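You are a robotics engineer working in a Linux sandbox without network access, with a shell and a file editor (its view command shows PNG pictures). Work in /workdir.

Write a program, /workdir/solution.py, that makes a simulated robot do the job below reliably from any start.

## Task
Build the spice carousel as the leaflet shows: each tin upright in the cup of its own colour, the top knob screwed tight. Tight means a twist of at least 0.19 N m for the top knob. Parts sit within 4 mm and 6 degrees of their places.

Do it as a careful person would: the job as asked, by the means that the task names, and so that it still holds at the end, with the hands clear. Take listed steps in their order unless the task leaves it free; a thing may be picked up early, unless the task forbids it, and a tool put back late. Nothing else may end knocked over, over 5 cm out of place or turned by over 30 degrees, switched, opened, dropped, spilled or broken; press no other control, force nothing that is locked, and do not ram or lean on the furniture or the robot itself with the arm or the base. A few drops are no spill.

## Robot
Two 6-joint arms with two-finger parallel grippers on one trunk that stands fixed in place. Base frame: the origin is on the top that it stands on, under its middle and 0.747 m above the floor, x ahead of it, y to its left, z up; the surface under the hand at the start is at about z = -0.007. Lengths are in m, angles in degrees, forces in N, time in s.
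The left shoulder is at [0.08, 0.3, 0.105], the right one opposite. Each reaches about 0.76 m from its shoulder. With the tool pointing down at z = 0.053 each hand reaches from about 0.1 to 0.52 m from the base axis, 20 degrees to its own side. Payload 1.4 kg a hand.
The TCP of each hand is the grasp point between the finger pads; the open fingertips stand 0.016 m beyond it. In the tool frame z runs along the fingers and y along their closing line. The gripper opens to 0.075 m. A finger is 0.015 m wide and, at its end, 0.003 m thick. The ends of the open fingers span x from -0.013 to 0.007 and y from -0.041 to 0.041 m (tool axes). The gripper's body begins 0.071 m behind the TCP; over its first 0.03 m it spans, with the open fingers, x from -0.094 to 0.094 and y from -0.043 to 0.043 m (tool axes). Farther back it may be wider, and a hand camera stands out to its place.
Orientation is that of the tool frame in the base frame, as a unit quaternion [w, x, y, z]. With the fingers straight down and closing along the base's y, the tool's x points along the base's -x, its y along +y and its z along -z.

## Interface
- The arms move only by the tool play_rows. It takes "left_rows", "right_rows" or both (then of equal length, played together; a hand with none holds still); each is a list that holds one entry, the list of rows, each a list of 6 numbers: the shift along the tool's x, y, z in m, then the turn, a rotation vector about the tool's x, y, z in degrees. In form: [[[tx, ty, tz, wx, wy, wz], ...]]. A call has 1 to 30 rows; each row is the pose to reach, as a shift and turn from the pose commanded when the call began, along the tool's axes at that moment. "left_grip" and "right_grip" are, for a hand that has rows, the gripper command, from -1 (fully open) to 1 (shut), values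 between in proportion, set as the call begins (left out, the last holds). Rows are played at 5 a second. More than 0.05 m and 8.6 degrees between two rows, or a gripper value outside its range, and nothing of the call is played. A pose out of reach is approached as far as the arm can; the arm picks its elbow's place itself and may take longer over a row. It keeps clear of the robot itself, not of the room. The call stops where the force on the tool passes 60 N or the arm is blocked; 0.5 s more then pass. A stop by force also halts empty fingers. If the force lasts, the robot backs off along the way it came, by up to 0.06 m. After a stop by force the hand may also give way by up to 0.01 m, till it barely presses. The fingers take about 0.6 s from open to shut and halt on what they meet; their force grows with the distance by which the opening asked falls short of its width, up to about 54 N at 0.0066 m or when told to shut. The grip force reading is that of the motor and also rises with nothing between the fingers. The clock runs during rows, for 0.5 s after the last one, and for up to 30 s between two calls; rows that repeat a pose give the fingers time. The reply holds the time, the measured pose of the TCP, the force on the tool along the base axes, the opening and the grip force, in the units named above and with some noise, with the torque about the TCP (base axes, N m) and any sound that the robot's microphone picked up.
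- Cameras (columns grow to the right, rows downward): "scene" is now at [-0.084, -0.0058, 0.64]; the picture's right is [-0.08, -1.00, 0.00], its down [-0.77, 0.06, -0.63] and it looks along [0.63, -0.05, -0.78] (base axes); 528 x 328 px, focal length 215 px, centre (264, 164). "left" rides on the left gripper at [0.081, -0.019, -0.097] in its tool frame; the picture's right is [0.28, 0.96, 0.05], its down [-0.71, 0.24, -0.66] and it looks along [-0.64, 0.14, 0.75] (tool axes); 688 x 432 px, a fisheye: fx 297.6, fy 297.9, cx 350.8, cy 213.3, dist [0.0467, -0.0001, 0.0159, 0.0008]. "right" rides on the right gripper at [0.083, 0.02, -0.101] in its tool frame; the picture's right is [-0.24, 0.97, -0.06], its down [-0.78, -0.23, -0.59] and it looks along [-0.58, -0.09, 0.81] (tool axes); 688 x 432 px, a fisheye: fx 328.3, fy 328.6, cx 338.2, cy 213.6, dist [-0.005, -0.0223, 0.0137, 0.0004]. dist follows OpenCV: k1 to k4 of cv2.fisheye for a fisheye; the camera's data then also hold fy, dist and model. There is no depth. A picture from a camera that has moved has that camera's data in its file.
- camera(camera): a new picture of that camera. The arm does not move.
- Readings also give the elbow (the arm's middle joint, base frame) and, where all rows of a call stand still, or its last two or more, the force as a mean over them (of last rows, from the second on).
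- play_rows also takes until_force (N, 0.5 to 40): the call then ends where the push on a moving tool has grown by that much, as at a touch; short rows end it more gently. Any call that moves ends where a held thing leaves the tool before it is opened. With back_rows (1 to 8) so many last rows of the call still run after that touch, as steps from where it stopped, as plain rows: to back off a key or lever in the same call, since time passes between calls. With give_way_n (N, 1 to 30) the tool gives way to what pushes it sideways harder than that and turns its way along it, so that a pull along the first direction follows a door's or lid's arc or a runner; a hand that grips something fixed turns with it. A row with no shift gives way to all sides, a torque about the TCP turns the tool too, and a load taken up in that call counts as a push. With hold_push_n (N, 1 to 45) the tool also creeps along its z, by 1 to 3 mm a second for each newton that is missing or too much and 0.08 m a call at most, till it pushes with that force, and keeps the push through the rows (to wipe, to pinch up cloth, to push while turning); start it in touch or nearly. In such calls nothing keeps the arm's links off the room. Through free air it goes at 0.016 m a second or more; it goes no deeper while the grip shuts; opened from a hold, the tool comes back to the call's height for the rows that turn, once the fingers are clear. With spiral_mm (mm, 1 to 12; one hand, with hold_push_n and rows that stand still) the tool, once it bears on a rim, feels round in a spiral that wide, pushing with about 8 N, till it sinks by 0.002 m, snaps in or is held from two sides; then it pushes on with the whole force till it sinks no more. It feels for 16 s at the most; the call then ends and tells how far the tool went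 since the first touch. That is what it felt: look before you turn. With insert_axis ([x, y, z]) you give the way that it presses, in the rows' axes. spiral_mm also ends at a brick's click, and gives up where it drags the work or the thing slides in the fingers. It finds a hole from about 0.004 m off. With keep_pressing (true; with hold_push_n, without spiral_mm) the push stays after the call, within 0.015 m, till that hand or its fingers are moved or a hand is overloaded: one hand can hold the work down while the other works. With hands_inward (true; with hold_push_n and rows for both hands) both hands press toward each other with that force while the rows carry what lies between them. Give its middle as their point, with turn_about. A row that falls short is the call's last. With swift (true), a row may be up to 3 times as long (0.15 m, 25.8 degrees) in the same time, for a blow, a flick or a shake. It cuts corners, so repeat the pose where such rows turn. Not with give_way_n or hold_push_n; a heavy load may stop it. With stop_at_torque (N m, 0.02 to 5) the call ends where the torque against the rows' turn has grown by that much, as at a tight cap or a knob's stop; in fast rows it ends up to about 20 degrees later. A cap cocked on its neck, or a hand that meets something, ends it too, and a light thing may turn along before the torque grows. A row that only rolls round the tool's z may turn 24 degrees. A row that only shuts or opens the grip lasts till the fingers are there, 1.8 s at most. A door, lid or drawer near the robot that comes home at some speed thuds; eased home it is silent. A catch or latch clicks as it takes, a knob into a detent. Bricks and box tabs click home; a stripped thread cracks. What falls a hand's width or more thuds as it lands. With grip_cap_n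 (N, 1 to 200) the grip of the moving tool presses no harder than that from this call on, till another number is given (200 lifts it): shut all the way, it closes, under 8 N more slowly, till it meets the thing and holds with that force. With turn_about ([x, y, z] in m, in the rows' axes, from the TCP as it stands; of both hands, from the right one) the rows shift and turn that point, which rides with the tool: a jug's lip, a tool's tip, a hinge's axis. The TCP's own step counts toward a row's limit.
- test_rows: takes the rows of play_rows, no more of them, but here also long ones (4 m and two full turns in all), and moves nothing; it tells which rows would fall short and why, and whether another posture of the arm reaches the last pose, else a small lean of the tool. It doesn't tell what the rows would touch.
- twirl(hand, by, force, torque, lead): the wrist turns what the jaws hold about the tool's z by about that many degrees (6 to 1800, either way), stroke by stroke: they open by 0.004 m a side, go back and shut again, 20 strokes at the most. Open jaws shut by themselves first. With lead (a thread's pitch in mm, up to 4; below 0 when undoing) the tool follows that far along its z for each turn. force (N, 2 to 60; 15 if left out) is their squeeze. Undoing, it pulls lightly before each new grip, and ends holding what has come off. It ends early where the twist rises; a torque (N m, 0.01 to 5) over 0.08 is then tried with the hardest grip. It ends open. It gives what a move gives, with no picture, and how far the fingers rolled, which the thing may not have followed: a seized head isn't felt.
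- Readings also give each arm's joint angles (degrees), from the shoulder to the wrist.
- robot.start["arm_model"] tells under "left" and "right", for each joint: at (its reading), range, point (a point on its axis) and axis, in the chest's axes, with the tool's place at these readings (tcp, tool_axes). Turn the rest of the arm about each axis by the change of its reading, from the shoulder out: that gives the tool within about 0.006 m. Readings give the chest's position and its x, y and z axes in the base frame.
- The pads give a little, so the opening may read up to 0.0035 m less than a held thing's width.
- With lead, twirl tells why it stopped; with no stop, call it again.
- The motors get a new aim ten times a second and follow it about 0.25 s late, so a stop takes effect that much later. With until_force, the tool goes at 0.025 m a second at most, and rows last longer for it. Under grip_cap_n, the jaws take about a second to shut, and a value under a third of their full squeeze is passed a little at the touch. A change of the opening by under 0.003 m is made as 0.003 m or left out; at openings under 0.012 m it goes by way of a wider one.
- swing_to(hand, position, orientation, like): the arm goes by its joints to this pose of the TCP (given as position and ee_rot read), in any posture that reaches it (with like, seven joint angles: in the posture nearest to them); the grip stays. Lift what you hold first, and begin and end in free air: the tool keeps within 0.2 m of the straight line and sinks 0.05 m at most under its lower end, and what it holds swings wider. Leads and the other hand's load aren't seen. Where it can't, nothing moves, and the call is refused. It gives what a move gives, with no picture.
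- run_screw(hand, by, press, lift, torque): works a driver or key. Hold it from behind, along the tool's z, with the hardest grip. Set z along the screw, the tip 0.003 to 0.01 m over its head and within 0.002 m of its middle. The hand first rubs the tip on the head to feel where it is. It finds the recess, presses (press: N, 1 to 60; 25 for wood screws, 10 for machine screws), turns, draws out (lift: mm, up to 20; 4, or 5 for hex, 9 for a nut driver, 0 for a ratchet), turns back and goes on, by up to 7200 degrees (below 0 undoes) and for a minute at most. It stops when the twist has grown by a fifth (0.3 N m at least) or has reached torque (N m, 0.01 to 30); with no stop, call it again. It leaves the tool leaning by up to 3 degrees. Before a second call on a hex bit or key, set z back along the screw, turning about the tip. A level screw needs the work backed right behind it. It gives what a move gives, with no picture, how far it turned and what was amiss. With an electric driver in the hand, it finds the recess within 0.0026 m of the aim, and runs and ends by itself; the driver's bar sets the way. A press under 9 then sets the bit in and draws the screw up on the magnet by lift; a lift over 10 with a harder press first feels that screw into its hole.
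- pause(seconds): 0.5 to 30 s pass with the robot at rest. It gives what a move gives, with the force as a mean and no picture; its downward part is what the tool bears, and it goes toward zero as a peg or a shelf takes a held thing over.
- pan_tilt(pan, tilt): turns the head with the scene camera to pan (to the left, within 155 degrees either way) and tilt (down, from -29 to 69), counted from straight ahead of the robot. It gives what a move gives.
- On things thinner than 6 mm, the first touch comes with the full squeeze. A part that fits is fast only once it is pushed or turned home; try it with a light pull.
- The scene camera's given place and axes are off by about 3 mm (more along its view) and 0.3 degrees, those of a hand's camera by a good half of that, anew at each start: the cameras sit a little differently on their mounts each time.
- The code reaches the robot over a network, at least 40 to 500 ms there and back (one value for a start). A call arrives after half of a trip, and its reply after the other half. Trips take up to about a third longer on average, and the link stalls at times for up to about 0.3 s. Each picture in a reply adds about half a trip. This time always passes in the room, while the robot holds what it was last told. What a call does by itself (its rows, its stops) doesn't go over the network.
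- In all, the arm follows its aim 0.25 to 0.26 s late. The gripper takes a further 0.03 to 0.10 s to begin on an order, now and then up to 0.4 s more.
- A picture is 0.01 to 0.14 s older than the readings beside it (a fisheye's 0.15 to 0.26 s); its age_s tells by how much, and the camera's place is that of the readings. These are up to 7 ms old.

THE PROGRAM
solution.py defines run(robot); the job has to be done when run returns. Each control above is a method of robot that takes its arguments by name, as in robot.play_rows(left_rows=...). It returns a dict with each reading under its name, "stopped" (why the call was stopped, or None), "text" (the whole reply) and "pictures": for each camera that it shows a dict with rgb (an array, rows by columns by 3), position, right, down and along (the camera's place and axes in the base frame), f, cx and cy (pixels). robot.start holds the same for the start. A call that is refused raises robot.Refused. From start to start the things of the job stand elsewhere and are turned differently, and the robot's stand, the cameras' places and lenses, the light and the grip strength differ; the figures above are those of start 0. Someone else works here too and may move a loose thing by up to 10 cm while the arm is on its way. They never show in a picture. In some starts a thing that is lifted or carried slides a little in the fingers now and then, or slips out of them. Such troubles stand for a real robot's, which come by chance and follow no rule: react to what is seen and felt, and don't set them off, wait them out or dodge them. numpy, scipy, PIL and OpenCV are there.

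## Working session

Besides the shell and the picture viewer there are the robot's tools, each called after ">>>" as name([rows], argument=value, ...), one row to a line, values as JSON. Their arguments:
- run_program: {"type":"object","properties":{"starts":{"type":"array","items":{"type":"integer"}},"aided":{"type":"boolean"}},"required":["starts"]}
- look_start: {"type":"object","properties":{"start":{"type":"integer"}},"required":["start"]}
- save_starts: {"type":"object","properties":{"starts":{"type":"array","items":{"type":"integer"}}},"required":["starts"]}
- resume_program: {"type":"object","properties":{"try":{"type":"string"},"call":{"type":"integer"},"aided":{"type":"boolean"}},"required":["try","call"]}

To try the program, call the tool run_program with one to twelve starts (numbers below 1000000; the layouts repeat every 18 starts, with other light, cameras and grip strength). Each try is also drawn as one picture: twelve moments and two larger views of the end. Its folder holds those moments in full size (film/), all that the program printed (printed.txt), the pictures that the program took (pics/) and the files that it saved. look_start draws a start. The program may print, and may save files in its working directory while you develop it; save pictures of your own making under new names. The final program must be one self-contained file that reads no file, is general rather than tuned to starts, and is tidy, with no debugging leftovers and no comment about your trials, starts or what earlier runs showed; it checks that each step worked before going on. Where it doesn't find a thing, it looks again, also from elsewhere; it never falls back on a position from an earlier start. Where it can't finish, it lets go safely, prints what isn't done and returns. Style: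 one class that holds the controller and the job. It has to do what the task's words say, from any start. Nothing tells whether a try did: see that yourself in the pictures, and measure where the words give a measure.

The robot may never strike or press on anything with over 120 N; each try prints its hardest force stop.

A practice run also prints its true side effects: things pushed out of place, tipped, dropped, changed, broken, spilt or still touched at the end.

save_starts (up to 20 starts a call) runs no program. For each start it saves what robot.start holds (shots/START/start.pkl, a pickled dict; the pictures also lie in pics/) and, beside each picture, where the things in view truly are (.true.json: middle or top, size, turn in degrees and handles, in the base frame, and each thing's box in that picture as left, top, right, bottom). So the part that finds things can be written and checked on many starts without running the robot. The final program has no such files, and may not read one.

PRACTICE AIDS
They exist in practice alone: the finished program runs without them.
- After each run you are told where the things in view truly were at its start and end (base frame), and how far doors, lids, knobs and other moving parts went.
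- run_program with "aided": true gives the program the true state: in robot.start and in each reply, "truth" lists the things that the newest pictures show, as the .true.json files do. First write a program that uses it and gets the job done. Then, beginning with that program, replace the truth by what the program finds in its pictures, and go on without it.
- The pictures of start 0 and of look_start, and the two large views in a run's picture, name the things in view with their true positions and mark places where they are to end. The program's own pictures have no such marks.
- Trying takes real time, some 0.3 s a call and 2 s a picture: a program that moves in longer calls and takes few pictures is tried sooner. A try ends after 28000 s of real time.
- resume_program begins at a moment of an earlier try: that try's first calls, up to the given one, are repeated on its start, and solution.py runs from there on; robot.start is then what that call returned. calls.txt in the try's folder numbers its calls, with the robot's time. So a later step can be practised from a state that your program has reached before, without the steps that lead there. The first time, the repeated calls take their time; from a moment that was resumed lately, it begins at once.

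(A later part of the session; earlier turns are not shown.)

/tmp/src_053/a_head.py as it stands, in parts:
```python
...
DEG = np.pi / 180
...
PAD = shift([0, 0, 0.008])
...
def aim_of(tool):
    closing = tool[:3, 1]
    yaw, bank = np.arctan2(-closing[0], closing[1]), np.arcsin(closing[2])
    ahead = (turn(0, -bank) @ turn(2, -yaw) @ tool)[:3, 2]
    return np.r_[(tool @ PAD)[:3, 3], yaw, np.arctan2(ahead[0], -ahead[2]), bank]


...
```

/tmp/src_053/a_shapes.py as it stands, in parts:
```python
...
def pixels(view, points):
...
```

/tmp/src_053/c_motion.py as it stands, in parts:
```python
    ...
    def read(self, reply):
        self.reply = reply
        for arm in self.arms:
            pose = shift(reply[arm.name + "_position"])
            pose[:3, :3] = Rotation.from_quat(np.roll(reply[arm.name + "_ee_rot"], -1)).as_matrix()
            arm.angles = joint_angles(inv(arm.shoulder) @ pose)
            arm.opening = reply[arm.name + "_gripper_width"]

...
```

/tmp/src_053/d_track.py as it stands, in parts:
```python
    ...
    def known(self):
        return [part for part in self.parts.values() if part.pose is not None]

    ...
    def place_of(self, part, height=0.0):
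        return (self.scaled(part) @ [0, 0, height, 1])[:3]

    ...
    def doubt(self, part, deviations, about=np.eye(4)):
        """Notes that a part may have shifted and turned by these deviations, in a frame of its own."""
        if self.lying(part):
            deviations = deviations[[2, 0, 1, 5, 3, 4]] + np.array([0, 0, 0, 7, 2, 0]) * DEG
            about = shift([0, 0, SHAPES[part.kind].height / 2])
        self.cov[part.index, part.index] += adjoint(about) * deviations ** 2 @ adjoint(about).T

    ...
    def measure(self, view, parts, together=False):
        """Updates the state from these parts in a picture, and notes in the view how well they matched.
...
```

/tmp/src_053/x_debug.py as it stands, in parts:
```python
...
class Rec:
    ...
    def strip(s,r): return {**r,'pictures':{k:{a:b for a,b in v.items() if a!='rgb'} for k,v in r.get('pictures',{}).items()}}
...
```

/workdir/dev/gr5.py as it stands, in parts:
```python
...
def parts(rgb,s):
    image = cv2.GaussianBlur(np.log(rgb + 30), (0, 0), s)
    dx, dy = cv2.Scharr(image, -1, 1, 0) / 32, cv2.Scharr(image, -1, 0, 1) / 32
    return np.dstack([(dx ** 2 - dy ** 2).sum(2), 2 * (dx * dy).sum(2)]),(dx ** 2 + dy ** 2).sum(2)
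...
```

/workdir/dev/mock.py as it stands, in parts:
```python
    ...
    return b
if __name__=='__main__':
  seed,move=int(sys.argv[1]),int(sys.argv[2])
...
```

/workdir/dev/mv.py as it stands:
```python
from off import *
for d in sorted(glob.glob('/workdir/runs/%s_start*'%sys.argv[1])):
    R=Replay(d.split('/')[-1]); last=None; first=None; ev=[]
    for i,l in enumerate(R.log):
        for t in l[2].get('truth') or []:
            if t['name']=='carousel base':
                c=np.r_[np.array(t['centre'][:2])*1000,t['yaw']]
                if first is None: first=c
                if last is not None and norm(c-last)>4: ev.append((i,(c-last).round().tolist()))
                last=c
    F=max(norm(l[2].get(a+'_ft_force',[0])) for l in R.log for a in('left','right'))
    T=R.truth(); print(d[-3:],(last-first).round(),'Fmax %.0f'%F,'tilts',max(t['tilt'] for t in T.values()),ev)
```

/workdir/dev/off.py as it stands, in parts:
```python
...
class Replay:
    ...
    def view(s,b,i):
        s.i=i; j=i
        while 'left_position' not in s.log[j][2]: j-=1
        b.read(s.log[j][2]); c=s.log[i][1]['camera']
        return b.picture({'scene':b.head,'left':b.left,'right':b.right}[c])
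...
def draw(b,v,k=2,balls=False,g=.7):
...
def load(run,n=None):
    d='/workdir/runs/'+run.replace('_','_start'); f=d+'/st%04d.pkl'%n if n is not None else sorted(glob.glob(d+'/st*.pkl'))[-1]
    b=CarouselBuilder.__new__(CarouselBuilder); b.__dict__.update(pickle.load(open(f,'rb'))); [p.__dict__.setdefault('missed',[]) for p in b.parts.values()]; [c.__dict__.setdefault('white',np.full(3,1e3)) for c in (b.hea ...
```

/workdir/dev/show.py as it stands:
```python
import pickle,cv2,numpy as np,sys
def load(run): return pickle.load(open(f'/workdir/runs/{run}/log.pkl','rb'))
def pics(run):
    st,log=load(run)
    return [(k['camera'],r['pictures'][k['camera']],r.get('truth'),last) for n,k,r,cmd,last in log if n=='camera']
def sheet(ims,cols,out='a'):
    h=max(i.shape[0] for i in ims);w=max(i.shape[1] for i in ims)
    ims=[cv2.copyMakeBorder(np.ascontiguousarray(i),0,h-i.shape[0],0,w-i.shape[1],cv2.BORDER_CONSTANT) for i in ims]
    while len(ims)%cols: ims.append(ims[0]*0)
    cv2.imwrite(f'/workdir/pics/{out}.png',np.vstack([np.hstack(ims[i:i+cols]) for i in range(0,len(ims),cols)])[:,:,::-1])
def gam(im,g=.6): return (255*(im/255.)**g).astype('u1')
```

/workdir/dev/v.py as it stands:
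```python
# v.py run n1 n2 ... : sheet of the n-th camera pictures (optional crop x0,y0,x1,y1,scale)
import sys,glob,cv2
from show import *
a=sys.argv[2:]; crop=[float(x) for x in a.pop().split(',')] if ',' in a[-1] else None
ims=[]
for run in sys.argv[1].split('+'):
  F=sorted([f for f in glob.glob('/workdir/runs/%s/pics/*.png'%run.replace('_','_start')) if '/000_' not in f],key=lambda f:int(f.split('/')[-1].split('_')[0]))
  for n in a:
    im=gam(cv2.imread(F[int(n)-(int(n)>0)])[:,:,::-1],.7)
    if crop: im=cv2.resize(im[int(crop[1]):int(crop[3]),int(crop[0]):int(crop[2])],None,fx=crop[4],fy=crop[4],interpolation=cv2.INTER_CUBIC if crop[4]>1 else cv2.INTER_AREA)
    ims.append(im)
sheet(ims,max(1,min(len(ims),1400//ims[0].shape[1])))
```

View /workdir/runs/053_start177/film.png

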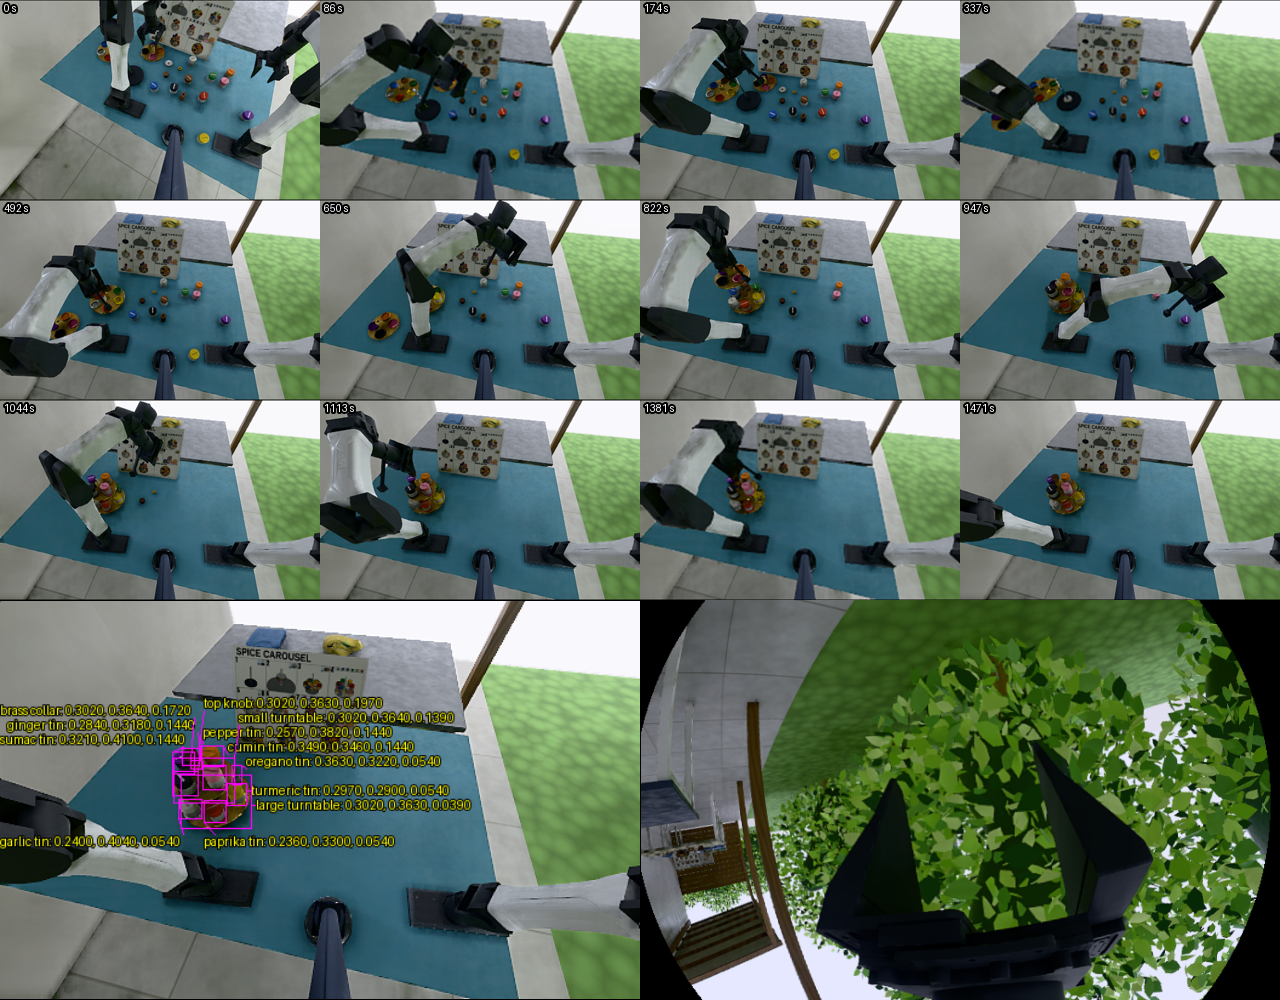

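View /workdir/runs/053_start180/film.png

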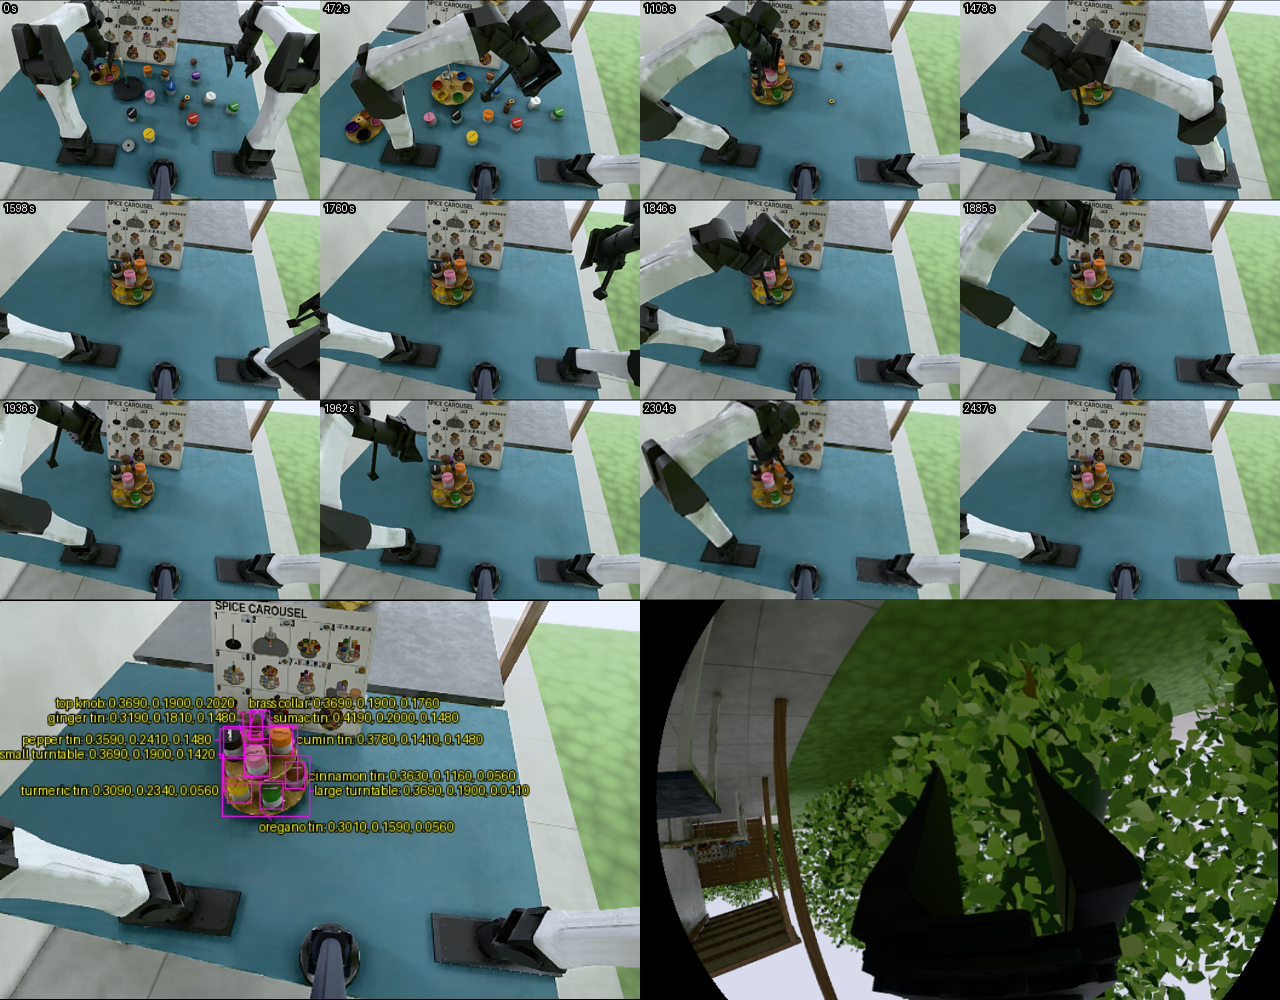

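```bash
cd /workdir; ls runs/053_start177 runs/053_start177/film; ls runs/053_start177/pics | wc -l; ls runs/053_start177/pics | head -20; head -c 1500 runs/053_start177/calls.txt; echo
```

```text
runs/053_start177:
calls.txt
film
film.png
pics
printed.txt
solution.py

runs/053_start177/film:
00_0s.png
01_86s.png
02_174s.png
03_337s.png
04_492s.png
05_650s.png
06_822s.png
07_947s.png
08_1044s.png
09_1113s.png
10_1381s.png
11_1471s.png
308
000_left.json
000_left.png
000_right.json
000_right.png
000_scene.json
000_scene.png
013_scene.json
013_scene.png
015_scene.json
015_scene.png
017_scene.json
017_scene.png
023_scene.json
023_scene.png
025_right.json
025_right.png
028_scene.json
028_scene.png
030_right.json
030_right.png
1 0.9 s swing_to
2 3.6 s play_rows
3 4.6 s swing_to
4 7.4 s play_rows
5 12.0 s play_rows
6 16.6 s play_rows
7 21.2 s play_rows
8 25.8 s play_rows
9 27.3 s pan_tilt
10 27.6 s camera
11 31.5 s pan_tilt
12 31.8 s camera
13 34.4 s pan_tilt
14 34.6 s camera
15 36.9 s pan_tilt
16 42.1 s play_rows
17 47.3 s play_rows
18 47.6 s camera
19 50.1 s play_rows
20 50.4 s camera
21 53.8 s play_rows
22 54.1 s camera
23 56.4 s play_rows
24 56.7 s camera
25 60.7 s play_rows
26 61.0 s camera
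27 63.2 s play_rows
28 63.5 s camera
29 70.2 s play_rows
30 76.3 s play_rows
31 81.3 s play_rows
32 86.3 s play_rows
33 86.6 s camera
34 89.1 s play_rows
35 89.4 s camera
36 92.8 s play_rows
37 93.1 s camera
38 95.7 s play_rows
39 96.0 s camera
40 100.6 s play_rows
41 100.9 s camera
42 103.3 s play_rows
43 103.7 s camera
44 109.0 s play_rows
45 113.7 s play_rows
46 114.0 s camera
47 120.2 s play_rows
48 120.5 s camera
49 123.1 s play_rows
50 123.4 s camera
51 127.9 s play_rows
52 131.9 s play_rows
53 136.3 s play_rows
54 140.7 s play_rows
55 141.0 s camera
56 143.8 s play_rows
57 144.2 s camera
58 149.8 s play_rows
59 155.0 s play_rows
60 160.2 s play_rows
61 166.6 s play_rows
62 166.9 s camera
63 168.8 s play_rows
64 169.1 s camera
65 173.8 s play_rows
66 174.1 s camera
67 175.7 s play_rows
68 176.0 s camera
69 177.6 s play_rows
70 181.4 s play_rows
71 181.7 s camera
72 184.7 s play_rows
73 185.0 s camera
74 187.3 s play_rows
75 187.5 s camera
76 189.6 s play_rows
77 191.2 s play_rows
78 192.9 s play_rows
7
```

```bash
cd /workdir/dev; cat > tl.py <<'E'
# tl.py run t0 t1 : pictures (ordinal, camera, call, time) in a time range
import sys,glob
d='/workdir/runs/'+sys.argv[1].replace('_','_start')
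F=sorted([f for f in glob.glob(d+'/pics/*.png') if '/000_' not in f],key=lambda f:int(f.split('/')[-1].split('_')[0]))
C=[l.split() for l in open(d+'/calls.txt') if l.strip().endswith('camera')]
print(len(F),len(C),' '.join('#%d:%s@%s/%.0f'%(k+1,F[k].split('_')[-1][0],c[0],float(c[1])) for k,c in enumerate(C) if float(sys.argv[2])<=float(c[1])<=float(sys.argv[3])))
E
python tl.py 053_177 80 190; python tl.py 053_180 1180 1440;  python tl.py 053_180 1780 2100; python v.py 053_177 $(python tl.py 053_177 80 190 | grep -o '#[0-9]*:s' | tr -d '#:s') 80,20,330,220,1.35
```

```text
151 151 #10:s@33/87 #11:l@35/89 #12:s@37/93 #13:l@39/96 #14:s@41/101 #15:l@43/104 #16:s@46/114 #17:s@48/120 #18:l@50/123 #19:s@55/141 #20:r@57/144 #21:s@62/167 #22:l@64/169 #23:s@66/174 #24:l@68/176 #25:s@71/182 #26:l@73/185 #27:l@75/188
262 262 #133:s@598/1188 #134:r@600/1191 #135:r@602/1194 #136:s@609/1206 #137:r@611/1208 #138:r@618/1218 #139:s@625/1247 #140:l@627/1250 #141:l@629/1253 #142:s@635/1265 #143:l@637/1268 #144:l@647/1297 #145:l@655/1323 #146:l@663/1349 #147:l@672/1375 #148:s@685/1413 #149:s@687/1417 #150:s@689/1421 #151:s@693/1432 #152:l@695/1436
262 262 #191:s@800/1797 #192:l@802/1800 #193:s@804/1808 #194:l@806/1812 #195:s@808/1816 #196:l@810/1820 #197:s@812/1829 #198:s@813/1830 #199:s@816/1840 #200:l@818/1842 #201:s@820/1846 #202:l@822/1848 #203:s@825/1854 #204:l@827/1856 #205:l@829/1858 #206:s@837/1872 #207:l@839/1874 #208:s@841/1878 #209:l@843/1881 #210:s@846/1885 #211:l@848/1887 #212:l@850/1890 #213:s@859/1905 #214:l@861/1907 #215:s@863/1911 #216:l@865/1913 #217:s@868/1917 #218:l@870/1919 #219:l@872/1922 #220:s@881/1936 #221:l@883/1938 #222:s@885/1942 #223:l@887/1944 #224:s@889/1948 #225:l@891/1950 #226:s@893/1955 #227:l@895/1957 #228:s@897/1962 #229:l@899/1964 #230:s@901/1968 #231:l@903/1970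 #232:s@906/1974 #233:l@908/1976 #234:l@910/1979 #235:l@917/1994 #236:l@923/2010 #237:l@929/2025 #238:l@935/2042 #239:l@941/2058 #240:l@947/2075 #241:l@953/2091
```

View /workdir/pics/a.png

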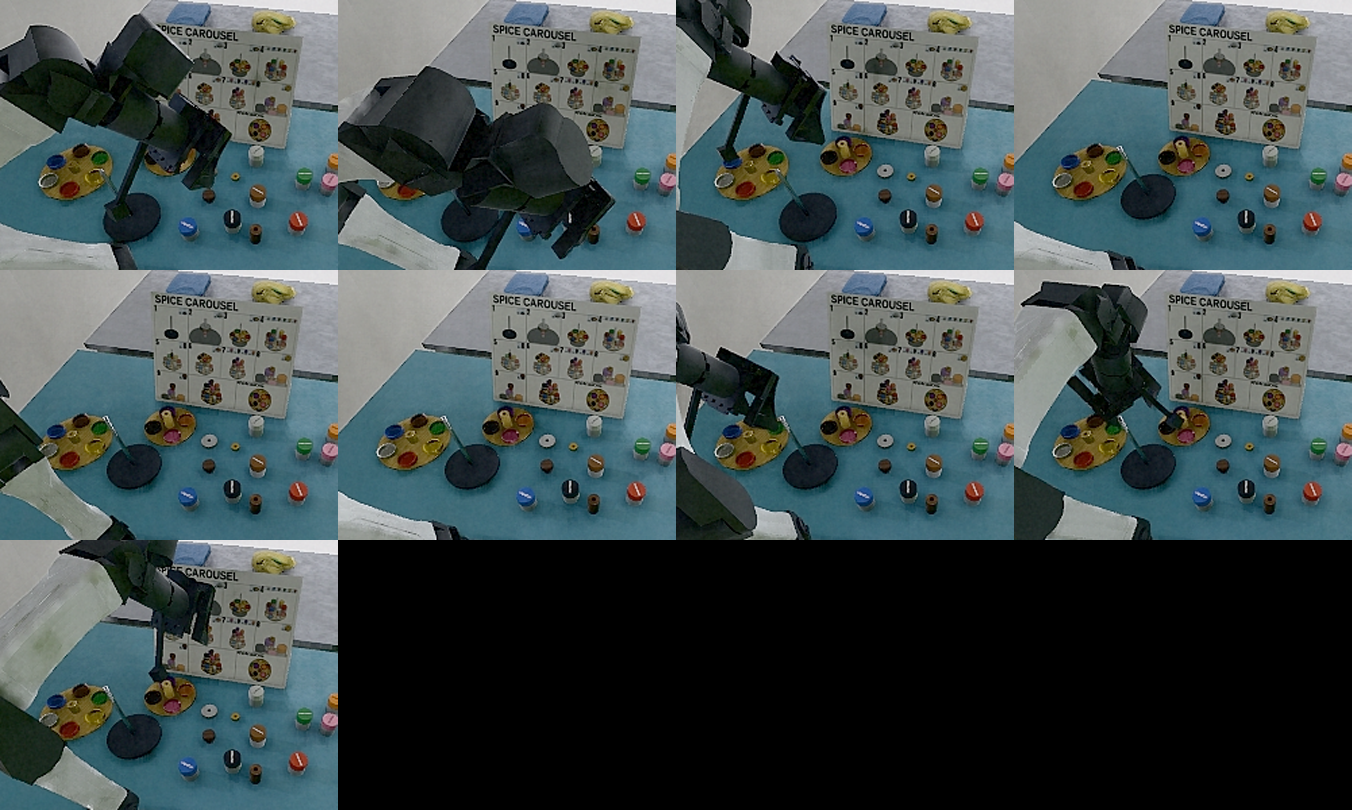

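```bash
cd /workdir/dev; export OMP_NUM_THREADS=1; python mv.py 050; python mv.py 051; python mv.py 042 2>&1 | cut -c1-200; python v.py 053_180 143 144 145 146 147 200 202 204 205 207 233 234 235 236 237 240 230,20,450,220,1.55
```

```text
144 [-4.  1.  0.] Fmax 12 tilts 0 []
145 [0. 0. 0.] Fmax 8 tilts 0 []
146 [ 0.  0. -1.] Fmax 15 tilts 0 []
147 [0. 0. 0.] Fmax 24 tilts 0 []
148 [ 8. -5.  7.] Fmax 10 tilts 0 [(110, [6.0, -4.0, 8.0])]
149 [ 5. -1. 10.] Fmax 23 tilts 0 [(640, [4.0, -2.0, 11.0])]
150 [0. 0. 0.] Fmax 9 tilts 0 []
151 [0. 0. 0.] Fmax 9 tilts 0 []
154 [0. 0. 0.] Fmax 12 tilts 0 []
159 [-1.  1.  4.] Fmax 15 tilts 0 []
152 [0. 0. 0.] Fmax 10 tilts 0 []
153 [ 1.  1. -1.] Fmax 8 tilts 0 []
155 [ 0. -1.  0.] Fmax 10 tilts 0 []
156 [ 0. -1.  0.] Fmax 9 tilts 1 []
157 [0. 0. 0.] Fmax 20 tilts 0 []
158 [0. 0. 0.] Fmax 9 tilts 0 []
160 [-17. -61.   3.] Fmax 17 tilts 0 [(32, [-12.0, -64.0, 0.0]), (103, [-3.0, 3.0, 0.0])]
161 [0. 0. 0.] Fmax 9 tilts 0 []
162 [-1.  1. -1.] Fmax 11 tilts 0 []
164 [ 0.  0. -1.] Fmax 16 tilts 0 []
165 [1. 0. 2.] Fmax 18 tilts 0 []
167 [-1. -3.  0.] Fmax 10 tilts 0 []
105 [-2.  1. -2.] Fmax 14 tilts 0 []
106 [-3.  3. -7.] Fmax 20 tilts 2 [(100, [-4.0, 2.0, 0.0]), (101, [8.0, -3.0, -1.0]), (102, [4.0, -2.0, 1.0]), (103, [-7.0, 3.0, -3.0]), (106, [6.0, -2.0, -1.0])]
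107 [ 3. -1.  1.] Fmax 8 tilts 0 []
108 [-1.  0. -1.] Fmax 25 tilts 1 []
109 [0. 0. 0.] Fmax 9 tilts 0 []
110 [0. 0. 0.] Fmax 9 tilts 0 []
111 [-3.  2. -3.] Fmax 26 tilts 0 []
114 [ 1.  1. -1.] Fmax 26 tilts 0 []
```

View /workdir/pics/a.png

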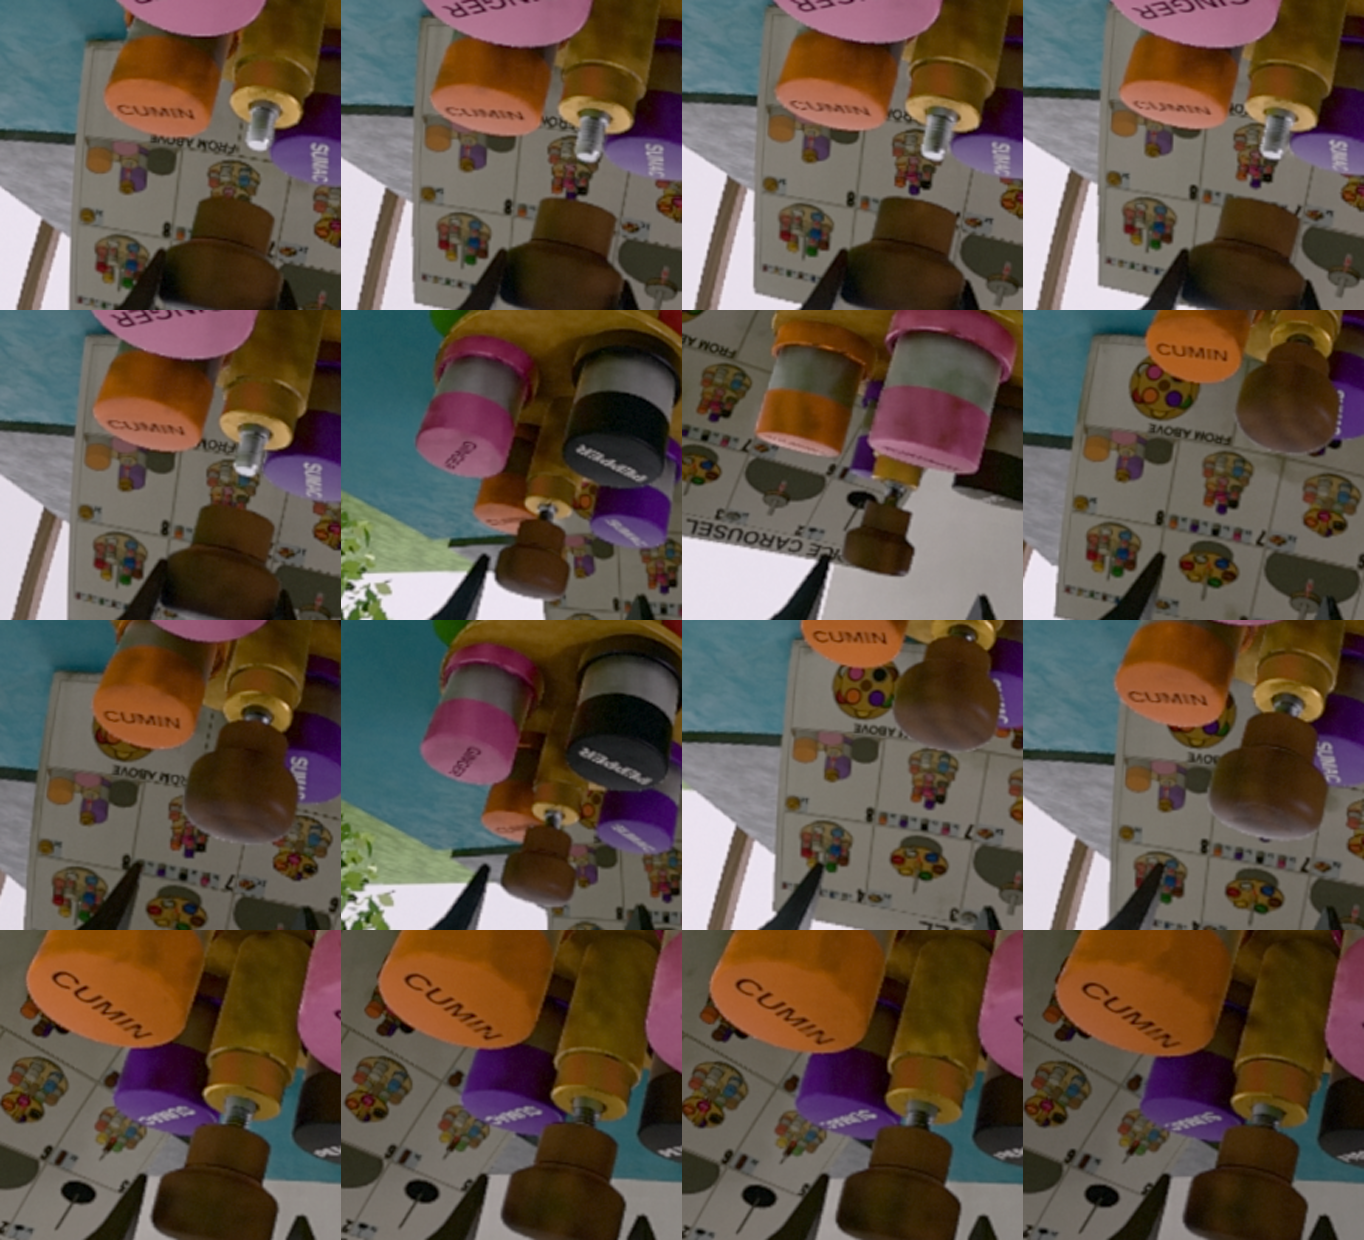

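```bash
cd /workdir; for d in runs/05[012]_*; do echo -n "${d:5:3}_${d: -3} $(grep -m1 -o 'STEP knob size [0-9.]*' $d/out.txt | cut -c16-): "; awk '/insert.*knob/{f=1} f&&/creep/{printf "| %s%s ", $(NF-1),$NF} f&&/ h \(/{printf "%s", $6} f&&/on_thread/{printf " %s %s %s %s", $4,$5,$6,$7; if($4=="True") exit}' $d/out.txt | cut -c1-330; echo; done | grep -v '^$'
```

```text
050_144 0.987: | TRUE(0.01.0)t1 (-3.4)(1.6)(2.0)(2.2)(2.3) True (0.9 -0.0 -2.3)
050_145 1.034: | TRUE(0.01.0)t3 (-4.4)(0.8)(3.5)(3.4) True (-0.9 0.5 -3.4)
050_146 1.012: | TRUE(-2.01.0)t3 (-4.0)(4.0)(3.5) True (0.2 -0.4 -3.5)
050_147 0.950: | TRUE(0.00.0)t2 (-4.7)(0.7)(4.9)(4.6) True (0.3 -0.6 -4.6)
050_148 0.951: | TRUE(2.02.0)t0 (-3.6)(-0.3)(-0.6)(-0.7)(-0.4)| TRUE(2.0-2.0)t0 (-3.8)(-0.1)(-0.1)(-0.3)(-0.2)| TRUE(-2.02.0)t1 (-4.1)(0.4)(3.8)(3.9) True (0.1 -0.5 -3.9)
050_149 0.985: | TRUE(0.01.0)t0 (-4.6)(0.0)(4.5)(4.9) True (0.0 0.5 -4.9)
050_150 0.981: | TRUE(-2.01.0)t3 (-3.7)(4.1)(3.9) True (0.1 0.0 -3.9)
050_151 1.052: | TRUE(1.00.0)t0 (-4.6)(0.9)(5.1)(4.7) True (-0.2 0.6 -4.7)
050_154 1.023: | TRUE(-1.01.0)t0 (-3.9)(5.3)(5.1) True (-0.3 -0.4 -5.1)
050_159 0.970: | TRUE(0.0-1.0)t1 (-4.8)(5.5)(5.0) True (1.1 0.9 -5.0)
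051_152 1.021: | TRUE(-1.00.0)t7 (-4.1)(0.2)(-0.3)(-0.4)(-0.6)| TRUE(0.0-1.0)t1 (-3.2)(0.8)(0.4)(0.4)(0.3)| TRUE(-5.01.0)t5 (-3.7)(1.9)(5.4)(5.1) True (1.7 -0.5 -5.1)
051_153 1.039: | TRUE(0.00.0)t1 (-4.8)(2.5)(3.1) True (0.4 -0.1 -3.1)
051_155 0.976: | TRUE(0.0-1.0)t1 (-4.3)(3.7)(4.1) True (0.1 -0.8 -4.1)
051_156 1.008: | TRUE(1.00.0)t1 (-3.9)(3.5)(3.2) True (-0.4 0.1 -3.2)
051_157 0.923: | -0.3-0.2) (-3.8)(4.9)(4.9) True (-0.2 -0.1 -4.9)
051_158 1.025: | TRUE(0.01.0)t3 (-3.7)(-0.4)(5.7)(5.6) True (-0.5 0.5 -5.6)
051_160 0.946: | TRUE(-1.01.0)t0 (-3.9)(4.8)(4.2) True (0.3 -0.0 -4.2)
051_161 1.018: | TRUE(0.01.0)t2 (-3.5)(0.0)(3.1)(3.0) True (-0.1 -1.5 -3.0)
051_162 0.986: | TRUE(-2.00.0)t3 (-4.7)(2.8)(2.9) True (-0.6 -0.1 -2.9)
051_164 1.007: | TRUE(0.01.0)t5 (-3.5)(0.3)(-0.2)(0.1)(0.1)| TRUE(1.0-2.0)t5 (-4.1)(-0.0)(-0.1)(-0.1)(-0.1)| TRUE(-3.02.0)t5 (-4.6)(3.4)(2.9) True (-0.4 0.3 -2.9)
051_165 : 
051_167 0.986: | TRUE(1.01.0)t1 (-3.9)(4.9)(4.8) True (-0.5 -0.4 -4.8)
052_152 1.022: | TRUE(-2.02.0)t3 (-3.7)(5.9)(5.9) True (1.8 -0.5 -5.9)
052_162 0.986: | TRUE(-1.01.0)t4 (-3.6)(1.0)(1.9)(1.9)(1.9)| TRUE(1.00.0)t9 (-4.7)(-0.5)(-0.9)(-0.8)(-0.4)| TRUE(-5.01.0)t6 (-3.7)(0.4)(2.0)(2.2)(2.2)| TRUE(1.02.0)t7 (-4.8)(-0.6)(-1.2)(-1.0)(-0.9)| TRUE(-6.0-1.0)t1 (-4.8)(0.1)(-0.2)(-0.2)(2.5)(2.9) True (3.0 -0.4 -2.9)
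052_163 1.041: | TRUE(-1.01.0)t7 (-4.2)(-0.7)(-1.6)(-1.7)(-1.4)| TRUE(2.0-1.0)t6 (-2.8)(-0.7)(-1.5)(-1.5)(-1.6)| TRUE(-3.01.0)t5 (-4.5)(2.1)(2.1)(2.0)(2.1)| TRUE(1.00.0)t5 (-3.8)(-0.6)(-1.2)(-1.1)(-1.1)| TRUE(-4.0-1.0)t4 (-4.0)(0.2)(2.9)(2.2) True (-0.4 0.2 -2.2)
052_164 1.005: | TRUE(0.00.0)t6 (-3.5)(0.1)(-0.4)(-0.4)(-0.2)| TRUE(2.0-1.0)t7 (-3.1)(-0.1)(-0.7)(-0.5)(-0.8)| TRUE(-2.01.0)t7 (-4.2)(3.9)(3.2) True (-1.0 0.3 -3.2)
052_165 0.948: | TRUE(-1.01.0)t2 (-3.6)(5.5)(4.8) True (0.3 -0.5 -4.8)
052_166 0.951: | TRUE(0.01.0)t0 (-4.5)(3.0)(3.3) True (0.4 -0.8 -3.3)
052_168 0.984: | TRUE(-3.02.0)t5 (-3.9)(1.6)(3.9)(2.8) True (0.8 -0.7 -2.8)
052_169 1.057: | TRUE(1.01.0)t1 (-3.8)(5.1)(4.5) True (-0.4 0.2 -4.5)
052_170 1.015: | TRUE(-1.01.0)t4 (-3.5)(4.4)(4.1) True (1.4 -0.1 -4.1)
052_171 1.042: | TRUE(0.00.0)t1 (-4.1)(3.2)(3.7) True (1.0 -0.6 -3.7)
052_172 1.016: | TRUE(1.00.0)t1 (-3.5)(5.3)(5.0) True (-0.0 0.8 -5.0)
052_173 0.980: | TRUE(1.01.0)t1 (-3.6)(0.2)(3.8)(3.2) True (-0.2 -0.5 -3.2)
```

```bash
cd /workdir; for d in runs/05[012]_*; do echo -n "${d:5:3}_${d: -3} "; awk '/pick.*knob/{p=$0} /insert.*knob/{f=1; sub(/.*knob/,"",p); printf "%s %s", $4, p} f&&/spot knob/{sub(/.*knob/,""); printf "%s", $0} f&&/creep/{printf " %s %s", $(NF-1),$NF; exit}' $d/out.txt | cut -c1-230; echo; done;  awk '/insert.*knob/{f=1} f{print} /on_thread True/{exit}' runs/052_start162/out.txt | cut -c1-170
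```

```text
050_144 left  (502 -130 25)(-40 44 0) 0.68 #168 E(-0.8 -3.9 -0.0)t0 (1 -0 22)(-0 43 0) TRUE(0.0 1.0)t1

050_145 left  (141 31 25)(-60 38 0) 0.60 #138 E(-3.0 -0.9 2.8)t0 (-2 -0 25)(0 41 0) TRUE(0.0 1.0)t3

050_146 left  (361 -165 25)(-60 38 0) 0.57 #165 E(5.5 3.0 0.7)t0 (-1 -0 24)(-0 41 1) TRUE(-2.0 1.0)t3

050_147 left  (319 -86 25)(-60 38 0) 0.69 #126 E(5.3 -1.0 0.9)t0 (-0 0 24)(0 39 0) TRUE(0.0 0.0)t2

050_148 left  (329 -187 25)(-60 38 0) 0.71 #140 E(-0.8 -0.9 0.4)t0 (-1 0 21)(0 38 0) TRUE(2.0 2.0)t0

050_149 right  (394 -51 25)(40 38 0) 0.77 #136 E(-0.7 0.6 1.9)t0 (0 -0 24)(-0 38 -0) TRUE(0.0 1.0)t0

050_150 left  (401 16 25)(-20 38 0) 0.61 #135 E(-1.6 -1.7 0.9)t0 (-1 -1 26)(-0 41 -0) TRUE(-2.0 1.0)t3

050_151 left  (146 29 25)(-30 44 0) 0.68 #131 E(-1.6 -1.7 -0.6)t0 (-1 0 24)(-0 44 1) TRUE(1.0 0.0)t0

050_154 right  (416 -139 25)(20 38 0) 0.63 #134 E(5.1 0.0 0.5)t1 (0 -0 25)(0 38 -0) TRUE(-1.0 1.0)t0

050_159 left  (315 160 25)(-30 38 0) 0.70 #120 E(-1.0 0.2 2.3)t0 (-1 -0 24)(0 38 -0) TRUE(0.0 -1.0)t1

051_152 left  (430 88 25)(30 38 0) 0.56 #134 E(1.3 0.4 0.4)t1 (-2 -0 26)(0 45 0) TRUE(-1.0 0.0)t7

051_153 left  (443 141 25)(20 38 0) 0.72 #146 E(1.7 -0.9 -1.2)t1 (-1 -0 23)(-0 38 1) TRUE(0.0 0.0)t1

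051_155 left  (307 267 25)(-60 38 0) 0.65 #124 E(-6.2 -4.5 3.7)t0 (-1 -0 24)(0 39 -0) TRUE(0.0 -1.0)t1

051_156 left  (95 -97 25)(-100 38 0) 0.68 #142 E(2.2 4.0 -1.2)t0 (-2 -0 23)(0 38 0) TRUE(1.0 0.0)t1

051_157 left  (70 -80 25)(-170 44 0) 0.76 #126  (-1 -0 23)(-0 45 1) -0.3 -0.2)

051_158 left  (124 -9 25)(-80 38 0) 0.79 #150 E(3.4 6.2 -1.8)t0 (-0 -0 25)(-0 40 1) TRUE(0.0 1.0)t3

051_160 left  (433 -75 25)(-30 38 0) 0.76 #124 E(-0.5 -1.7 1.8)t0 (-1 -0 26)(0 38 -0) TRUE(-1.0 1.0)t0

051_161 left  (102 -70 25)(-160 38 0) 0.50 #130 E(-0.2 2.0 2.1)t1 (0 0 24)(0 36 1) TRUE(0.0 1.0)t2

051_162 left  (501 -130 25)(-40 44 0) 0.69 #153 E(-2.3 -1.3 0.9)t1 (-1 -0 22)(-0 46 0) TRUE(-2.0 0.0)t3

051_164 left  (353 -166 25)(-60 38 0) 0.50 #159 E(-3.5 1.1 1.5)t0 (-1 0 23)(0 43 0) TRUE(0.0 1.0)t5

051_165 
051_167 right  (394 -49 25)(40 38 0) 0.73 #127 E(-0.1 2.4 2.5)t0 (-1 0 25)(0 38 -1) TRUE(1.0 1.0)t1

052_152 left  (430 88 25)(30 38 0) 0.60 #159 E(2.9 0.3 -0.9)t1 (-3 -0 26)(-0 41 -0) TRUE(-2.0 2.0)t3

052_162 left  (502 -130 25)(-40 44 0) 0.66 #149 E(-3.1 -0.4 1.8)t0 (1 -0 24)(0 41 1) TRUE(-1.0 1.0)t4

052_163 left  (140 30 25)(-60 38 0) 0.68 #138 E(0.3 1.6 2.2)t1 (-1 0 26)(0 45 0) TRUE(-1.0 1.0)t7

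052_164 left  (353 -165 25)(-60 38 0) 0.69 #172 E(-4.4 1.7 3.0)t0 (-1 -0 25)(-0 44 0) TRUE(0.0 0.0)t6

052_165 left  (314 -84 25)(-60 38 0) 0.78 #126 E(1.5 0.5 0.6)t0 (0 0 25)(0 40 0) TRUE(-1.0 1.0)t2

052_166 left  (330 -186 25)(-60 38 0) 0.63 #142 E(-0.3 0.5 0.2)t0 (0 -0 24)(-0 38 1) TRUE(0.0 1.0)t0

052_168 left  (405 18 25)(-20 38 0) 0.70 #134 E(5.0 0.6 -1.0)t1 (-5 -0 25)(-0 43 0) TRUE(-3.0 2.0)t5

052_169 left  (147 31 25)(-50 38 0) 0.75 #154 E(0.0 0.8 0.5)t1 (-0 0 24)(0 39 1) TRUE(1.0 1.0)t1

052_170 left  (424 87 25)(20 38 0) 0.59 #142 E(-4.2 -1.2 -0.7)t0 (-1 -0 24)(-0 42 1) TRUE(-1.0 1.0)t4

052_171 left  (446 140 25)(20 38 0) 0.58 #138 E(4.9 -1.3 -1.0)t2 (-0 -0 24)(-0 38 -1) TRUE(0.0 0.0)t1

052_172 right  (410 -138 25)(20 38 0) 0.68 #144 E(0.3 -0.0 1.1)t1 (-1 -0 23)(0 37 -0) TRUE(1.0 0.0)t1

052_173 left  (311 273 25)(-10 38 0) 0.66 #124 E(-0.8 0.6 2.2)t0 (1 -0 25)(0 39 0) TRUE(1.0 1.0)t1

 666 1154  insert left knob (380 193 215)(-20 44 0)
 670 1162   spot knob 0.66 #149 E(-3.1 -0.4 1.8)t0 (1 -0 24)(0 41 1)
 673 1166   creep 3 lag (-0.1 -0.0 -0.4) TRUE(-1.0 1.0)t4
 673 1166    h (15.4) depth (-3.6) lag (-0.1 -0.0 -0.4) F [-0.3, 0.0, -0.1] (382 196 217)t4 (383 195 95)t0
 674 1167    h (10.9) depth (1.0) lag (1.4 -1.4 6.2) F [-0.4, 0.3, 0.1] (384 194 212)t4 (383 195 95)t0
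 674 1167    wiggle (0.0 2.5) 0
 675 1173    h (10.0) depth (1.9) lag (1.0 -1.1 5.3) F [-1.2, 1.2, 2.3] (384 195 211)t0 (384 195 95)t0
 675 1173    wiggle (0.0 4.0) 0
 676 1179    h (9.9) depth (1.9) lag (1.2 -0.9 5.3) F [-0.4, 0.6, 0.8] (384 195 211)t0 (384 195 95)t0
 676 1179    wiggle (0.0 5.5) 0
 677 1185    h (9.9) depth (1.9) lag (1.3 -0.6 5.3) F [-1.0, 0.1, 2.8] (384 195 211)t0 (384 195 95)t0
 679 1186   spot knob 0.63 #150 E(-2.0 -0.6 1.0)t0 (0 -0 25)(0 43 3)
 682 1191   creep 3 lag (0.0 0.2 0.7) TRUE(1.0 0.0)t9
 682 1191    h (16.5) depth (-4.7) lag (0.0 0.2 0.7) F [-0.6, -0.1, -0.3] (384 195 219)t9 (383 195 95)t0
 683 1192    h (12.3) depth (-0.5) lag (-0.0 -0.2 7.7) F [-1.0, 1.1, 2.5] (385 195 215)t10 (383 195 95)t0
 683 1192    wiggle (0.0 2.5) 0
 684 1198    h (12.7) depth (-0.9) lag (2.8 -1.1 8.1) F [0.0, 0.1, 2.7] (388 194 215)t9 (383 195 95)t0
 684 1198    wiggle (0.0 4.0) 0
 685 1204    h (12.6) depth (-0.8) lag (3.9 -1.1 8.0) F [-0.8, 0.8, 2.0] (389 194 215)t7 (384 195 95)t0
 685 1204    wiggle (0.0 5.5) 0
 686 1210    h (12.3) depth (-0.4) lag (3.8 -1.8 7.6) F [0.7, -0.1, 0.6] (388 193 214)t5 (384 195 95)t0
 688 1211   spot knob 0.71 #151 E(-2.6 -1.1 1.2)t4 (-0 -0 25)(-0 46 3)
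 688 1211   together left base True 0.42
 690 1214   creep 2 lag (0.0 -0.3 -0.3) TRUE(-5.0 1.0)t6
 690 1214    h (15.6) depth (-3.7) lag (0.0 -0.3 -0.3) F [0.5, 0.2, -0.3] (379 196 217)t6 (384 195 95)t0
 691 1216    h (11.4) depth (0.4) lag (-0.0 -0.1 6.8) F [0.0, -0.1, 1.6] (379 196 213)t7 (384 195 95)t0
 691 1216    wiggle (0.0 2.5) 0
 692 1221    h (9.8) depth (2.0) lag (4.1 -1.2 5.2) F [2.8, -2.0, -1.2] (383 195 211)t0 (383 195 95)t0
 692 1221    wiggle (0.0 4.0) 0
 693 1227    h (9.7) depth (2.2) lag (4.1 -1.1 5.0) F [-0.1, 0.2, -0.1] (384 195 211)t0 (383 195 95)t0
 693 1227    wiggle (0.0 5.5) 0
 694 1233    h (9.7) depth (2.2) lag (4.1 -1.6 5.0) F [0.6, 0.3, -0.8] (383 195 211)t0 (383 195 95)t0
 696 1235   spot knob 0.67 #152 E(-3.2 -0.1 1.9)t1 (-0 -0 25)(0 49 4)
 696 1235   together left base False 0.18
 696 1235   together left base False 0.18
 701 1241   creep 5 lag (0.1 -0.0 0.8) TRUE(1.0 2.0)t7
 701 1241    h (16.6) depth (-4.8) lag (0.1 -0.0 0.8) F [0.6, 0.4, 0.5] (384 197 218)t7 (383 195 95)t0
 702 1242    h (12.4) depth (-0.6) lag (0.0 0.2 7.8) F [-0.4, 0.6, 2.5] (384 197 214)t7 (383 195 95)t0
 702 1242    wiggle (0.0 2.5) 0
 703 1248    h (13.0) depth (-1.2) lag (3.0 -0.6 8.3) F [-0.4, -0.3, 1.2] (387 196 215)t7 (383 195 95)t0
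 703 1248    wiggle (0.0 4.0) 0
 704 1254    h (12.8) depth (-1.0) lag (4.0 -0.7 8.2) F [-0.3, 0.5, 0.9] (389 197 215)t6 (384 195 95)t0
 704 1254    wiggle (0.0 5.5) 0
 705 1260    h (12.7) depth (-0.9) lag (3.9 -0.5 8.1) F [-2.1, 1.0, 0.8] (388 197 214)t5 (384 195 95)t0
 707 1261   spot knob 0.67 #153 E(-1.1 -1.6 0.9)t3 (-2 -0 25)(0 47 4)
 707 1261   together left base True 0.36
 710 1265   creep 3 lag (-0.3 -0.0 0.8) TRUE(-6.0 -1.0)t1
 710 1265    h (16.6) depth (-4.8) lag (-0.3 -0.0 0.8) F [-0.1, 0.5, -0.1] (378 194 218)t1 (384 195 95)t0
 711 1267    h (11.7) depth (0.1) lag (2.0 -0.1 7.0) F [-0.7, 0.3, 2.3] (380 193 214)t2 (384 195 95)t0
 711 1267    wiggle (0.0 2.5) 0
 712 1273    h (12.1) depth (-0.2) lag (4.1 -0.8 7.3) F [0.0, 0.4, 0.0] (383 193 214)t3 (384 195 95)t0
 712 1273    wiggle (0.0 4.0) 0
 713 1278    h (12.0) depth (-0.2) lag (3.8 -1.1 7.3) F [-0.1, 0.3, 0.4] (383 193 214)t2 (384 195 95)t0
 713 1278    wiggle (0.0 5.5) 0
 714 1284    h (9.4) depth (2.5) lag (6.1 0.5 4.7) F [3.0, -1.1, -1.9] (383 195 211)t0 (383 195 95)t0
 715 1284   spot knob 0.76 #154 E(-0.4 -1.1 0.7)t0 (-1 -1 25)(-0 52 6)
 715 1284    h (9.0) depth (2.9) lag (6.6 0.6 4.6) F [3.0, -1.1, -1.9] (383 195 211)t0 (383 195 95)t0
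 715 1284   on_thread True (3.0 -0.4 -2.9) 3.5 TRUE(0.0 0.0)t0
```

```bash
cd /workdir/dev; export OMP_NUM_THREADS=1; cat > kn.py <<'E'
from off import *
def cases():
    for d in sorted(glob.glob('/workdir/runs/05[012]_start*')+glob.glob('/workdir/runs/042_start*')):
        m=re.search(r'(\d+) +\d+  insert \w+ knob.*?\n *(\d+) +\d+ +spot knob',open(d+'/out.txt').read(),re.S)
        if m: yield d.split('/')[-1],int(m[1]),int(m[2])
if __name__=='__main__':
  ims=[]
  for run,n,c in cases():
    if run[-3:] not in sys.argv[1:] or run[:3]!='052': continue
    R=Replay(run); b=load(run.replace('start',''),n); b.robot=R; p=b.parts['knob']
    b.doubt(p,b.SLIP,inv(p.pose)@PAD); v=R.view(b,c); b.measure(v,b.known()); print(run,aim_of(inv(p.pose))[4]/DEG)
    k=4; u=(pixels(v,b.place_of(p,.017))*k).astype(int)
    ims+=[x[u[1]-175:u[1]+175,u[0]-175:u[0]+175] for x in (cv2.resize(gam(v.rgb,.55),None,fx=k,fy=k,interpolation=cv2.INTER_CUBIC),draw(b,v,k,g=.55))]
  sheet(ims,4)
E
python kn.py 162 163 164 168 170 169
```

```text
052_start162 40.931786548989756
052_start163 52.351886799038006
052_start164 43.77036202365512
052_start168 42.94849623721673
052_start169 38.38480163426388
052_start170 42.17799802205383
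```

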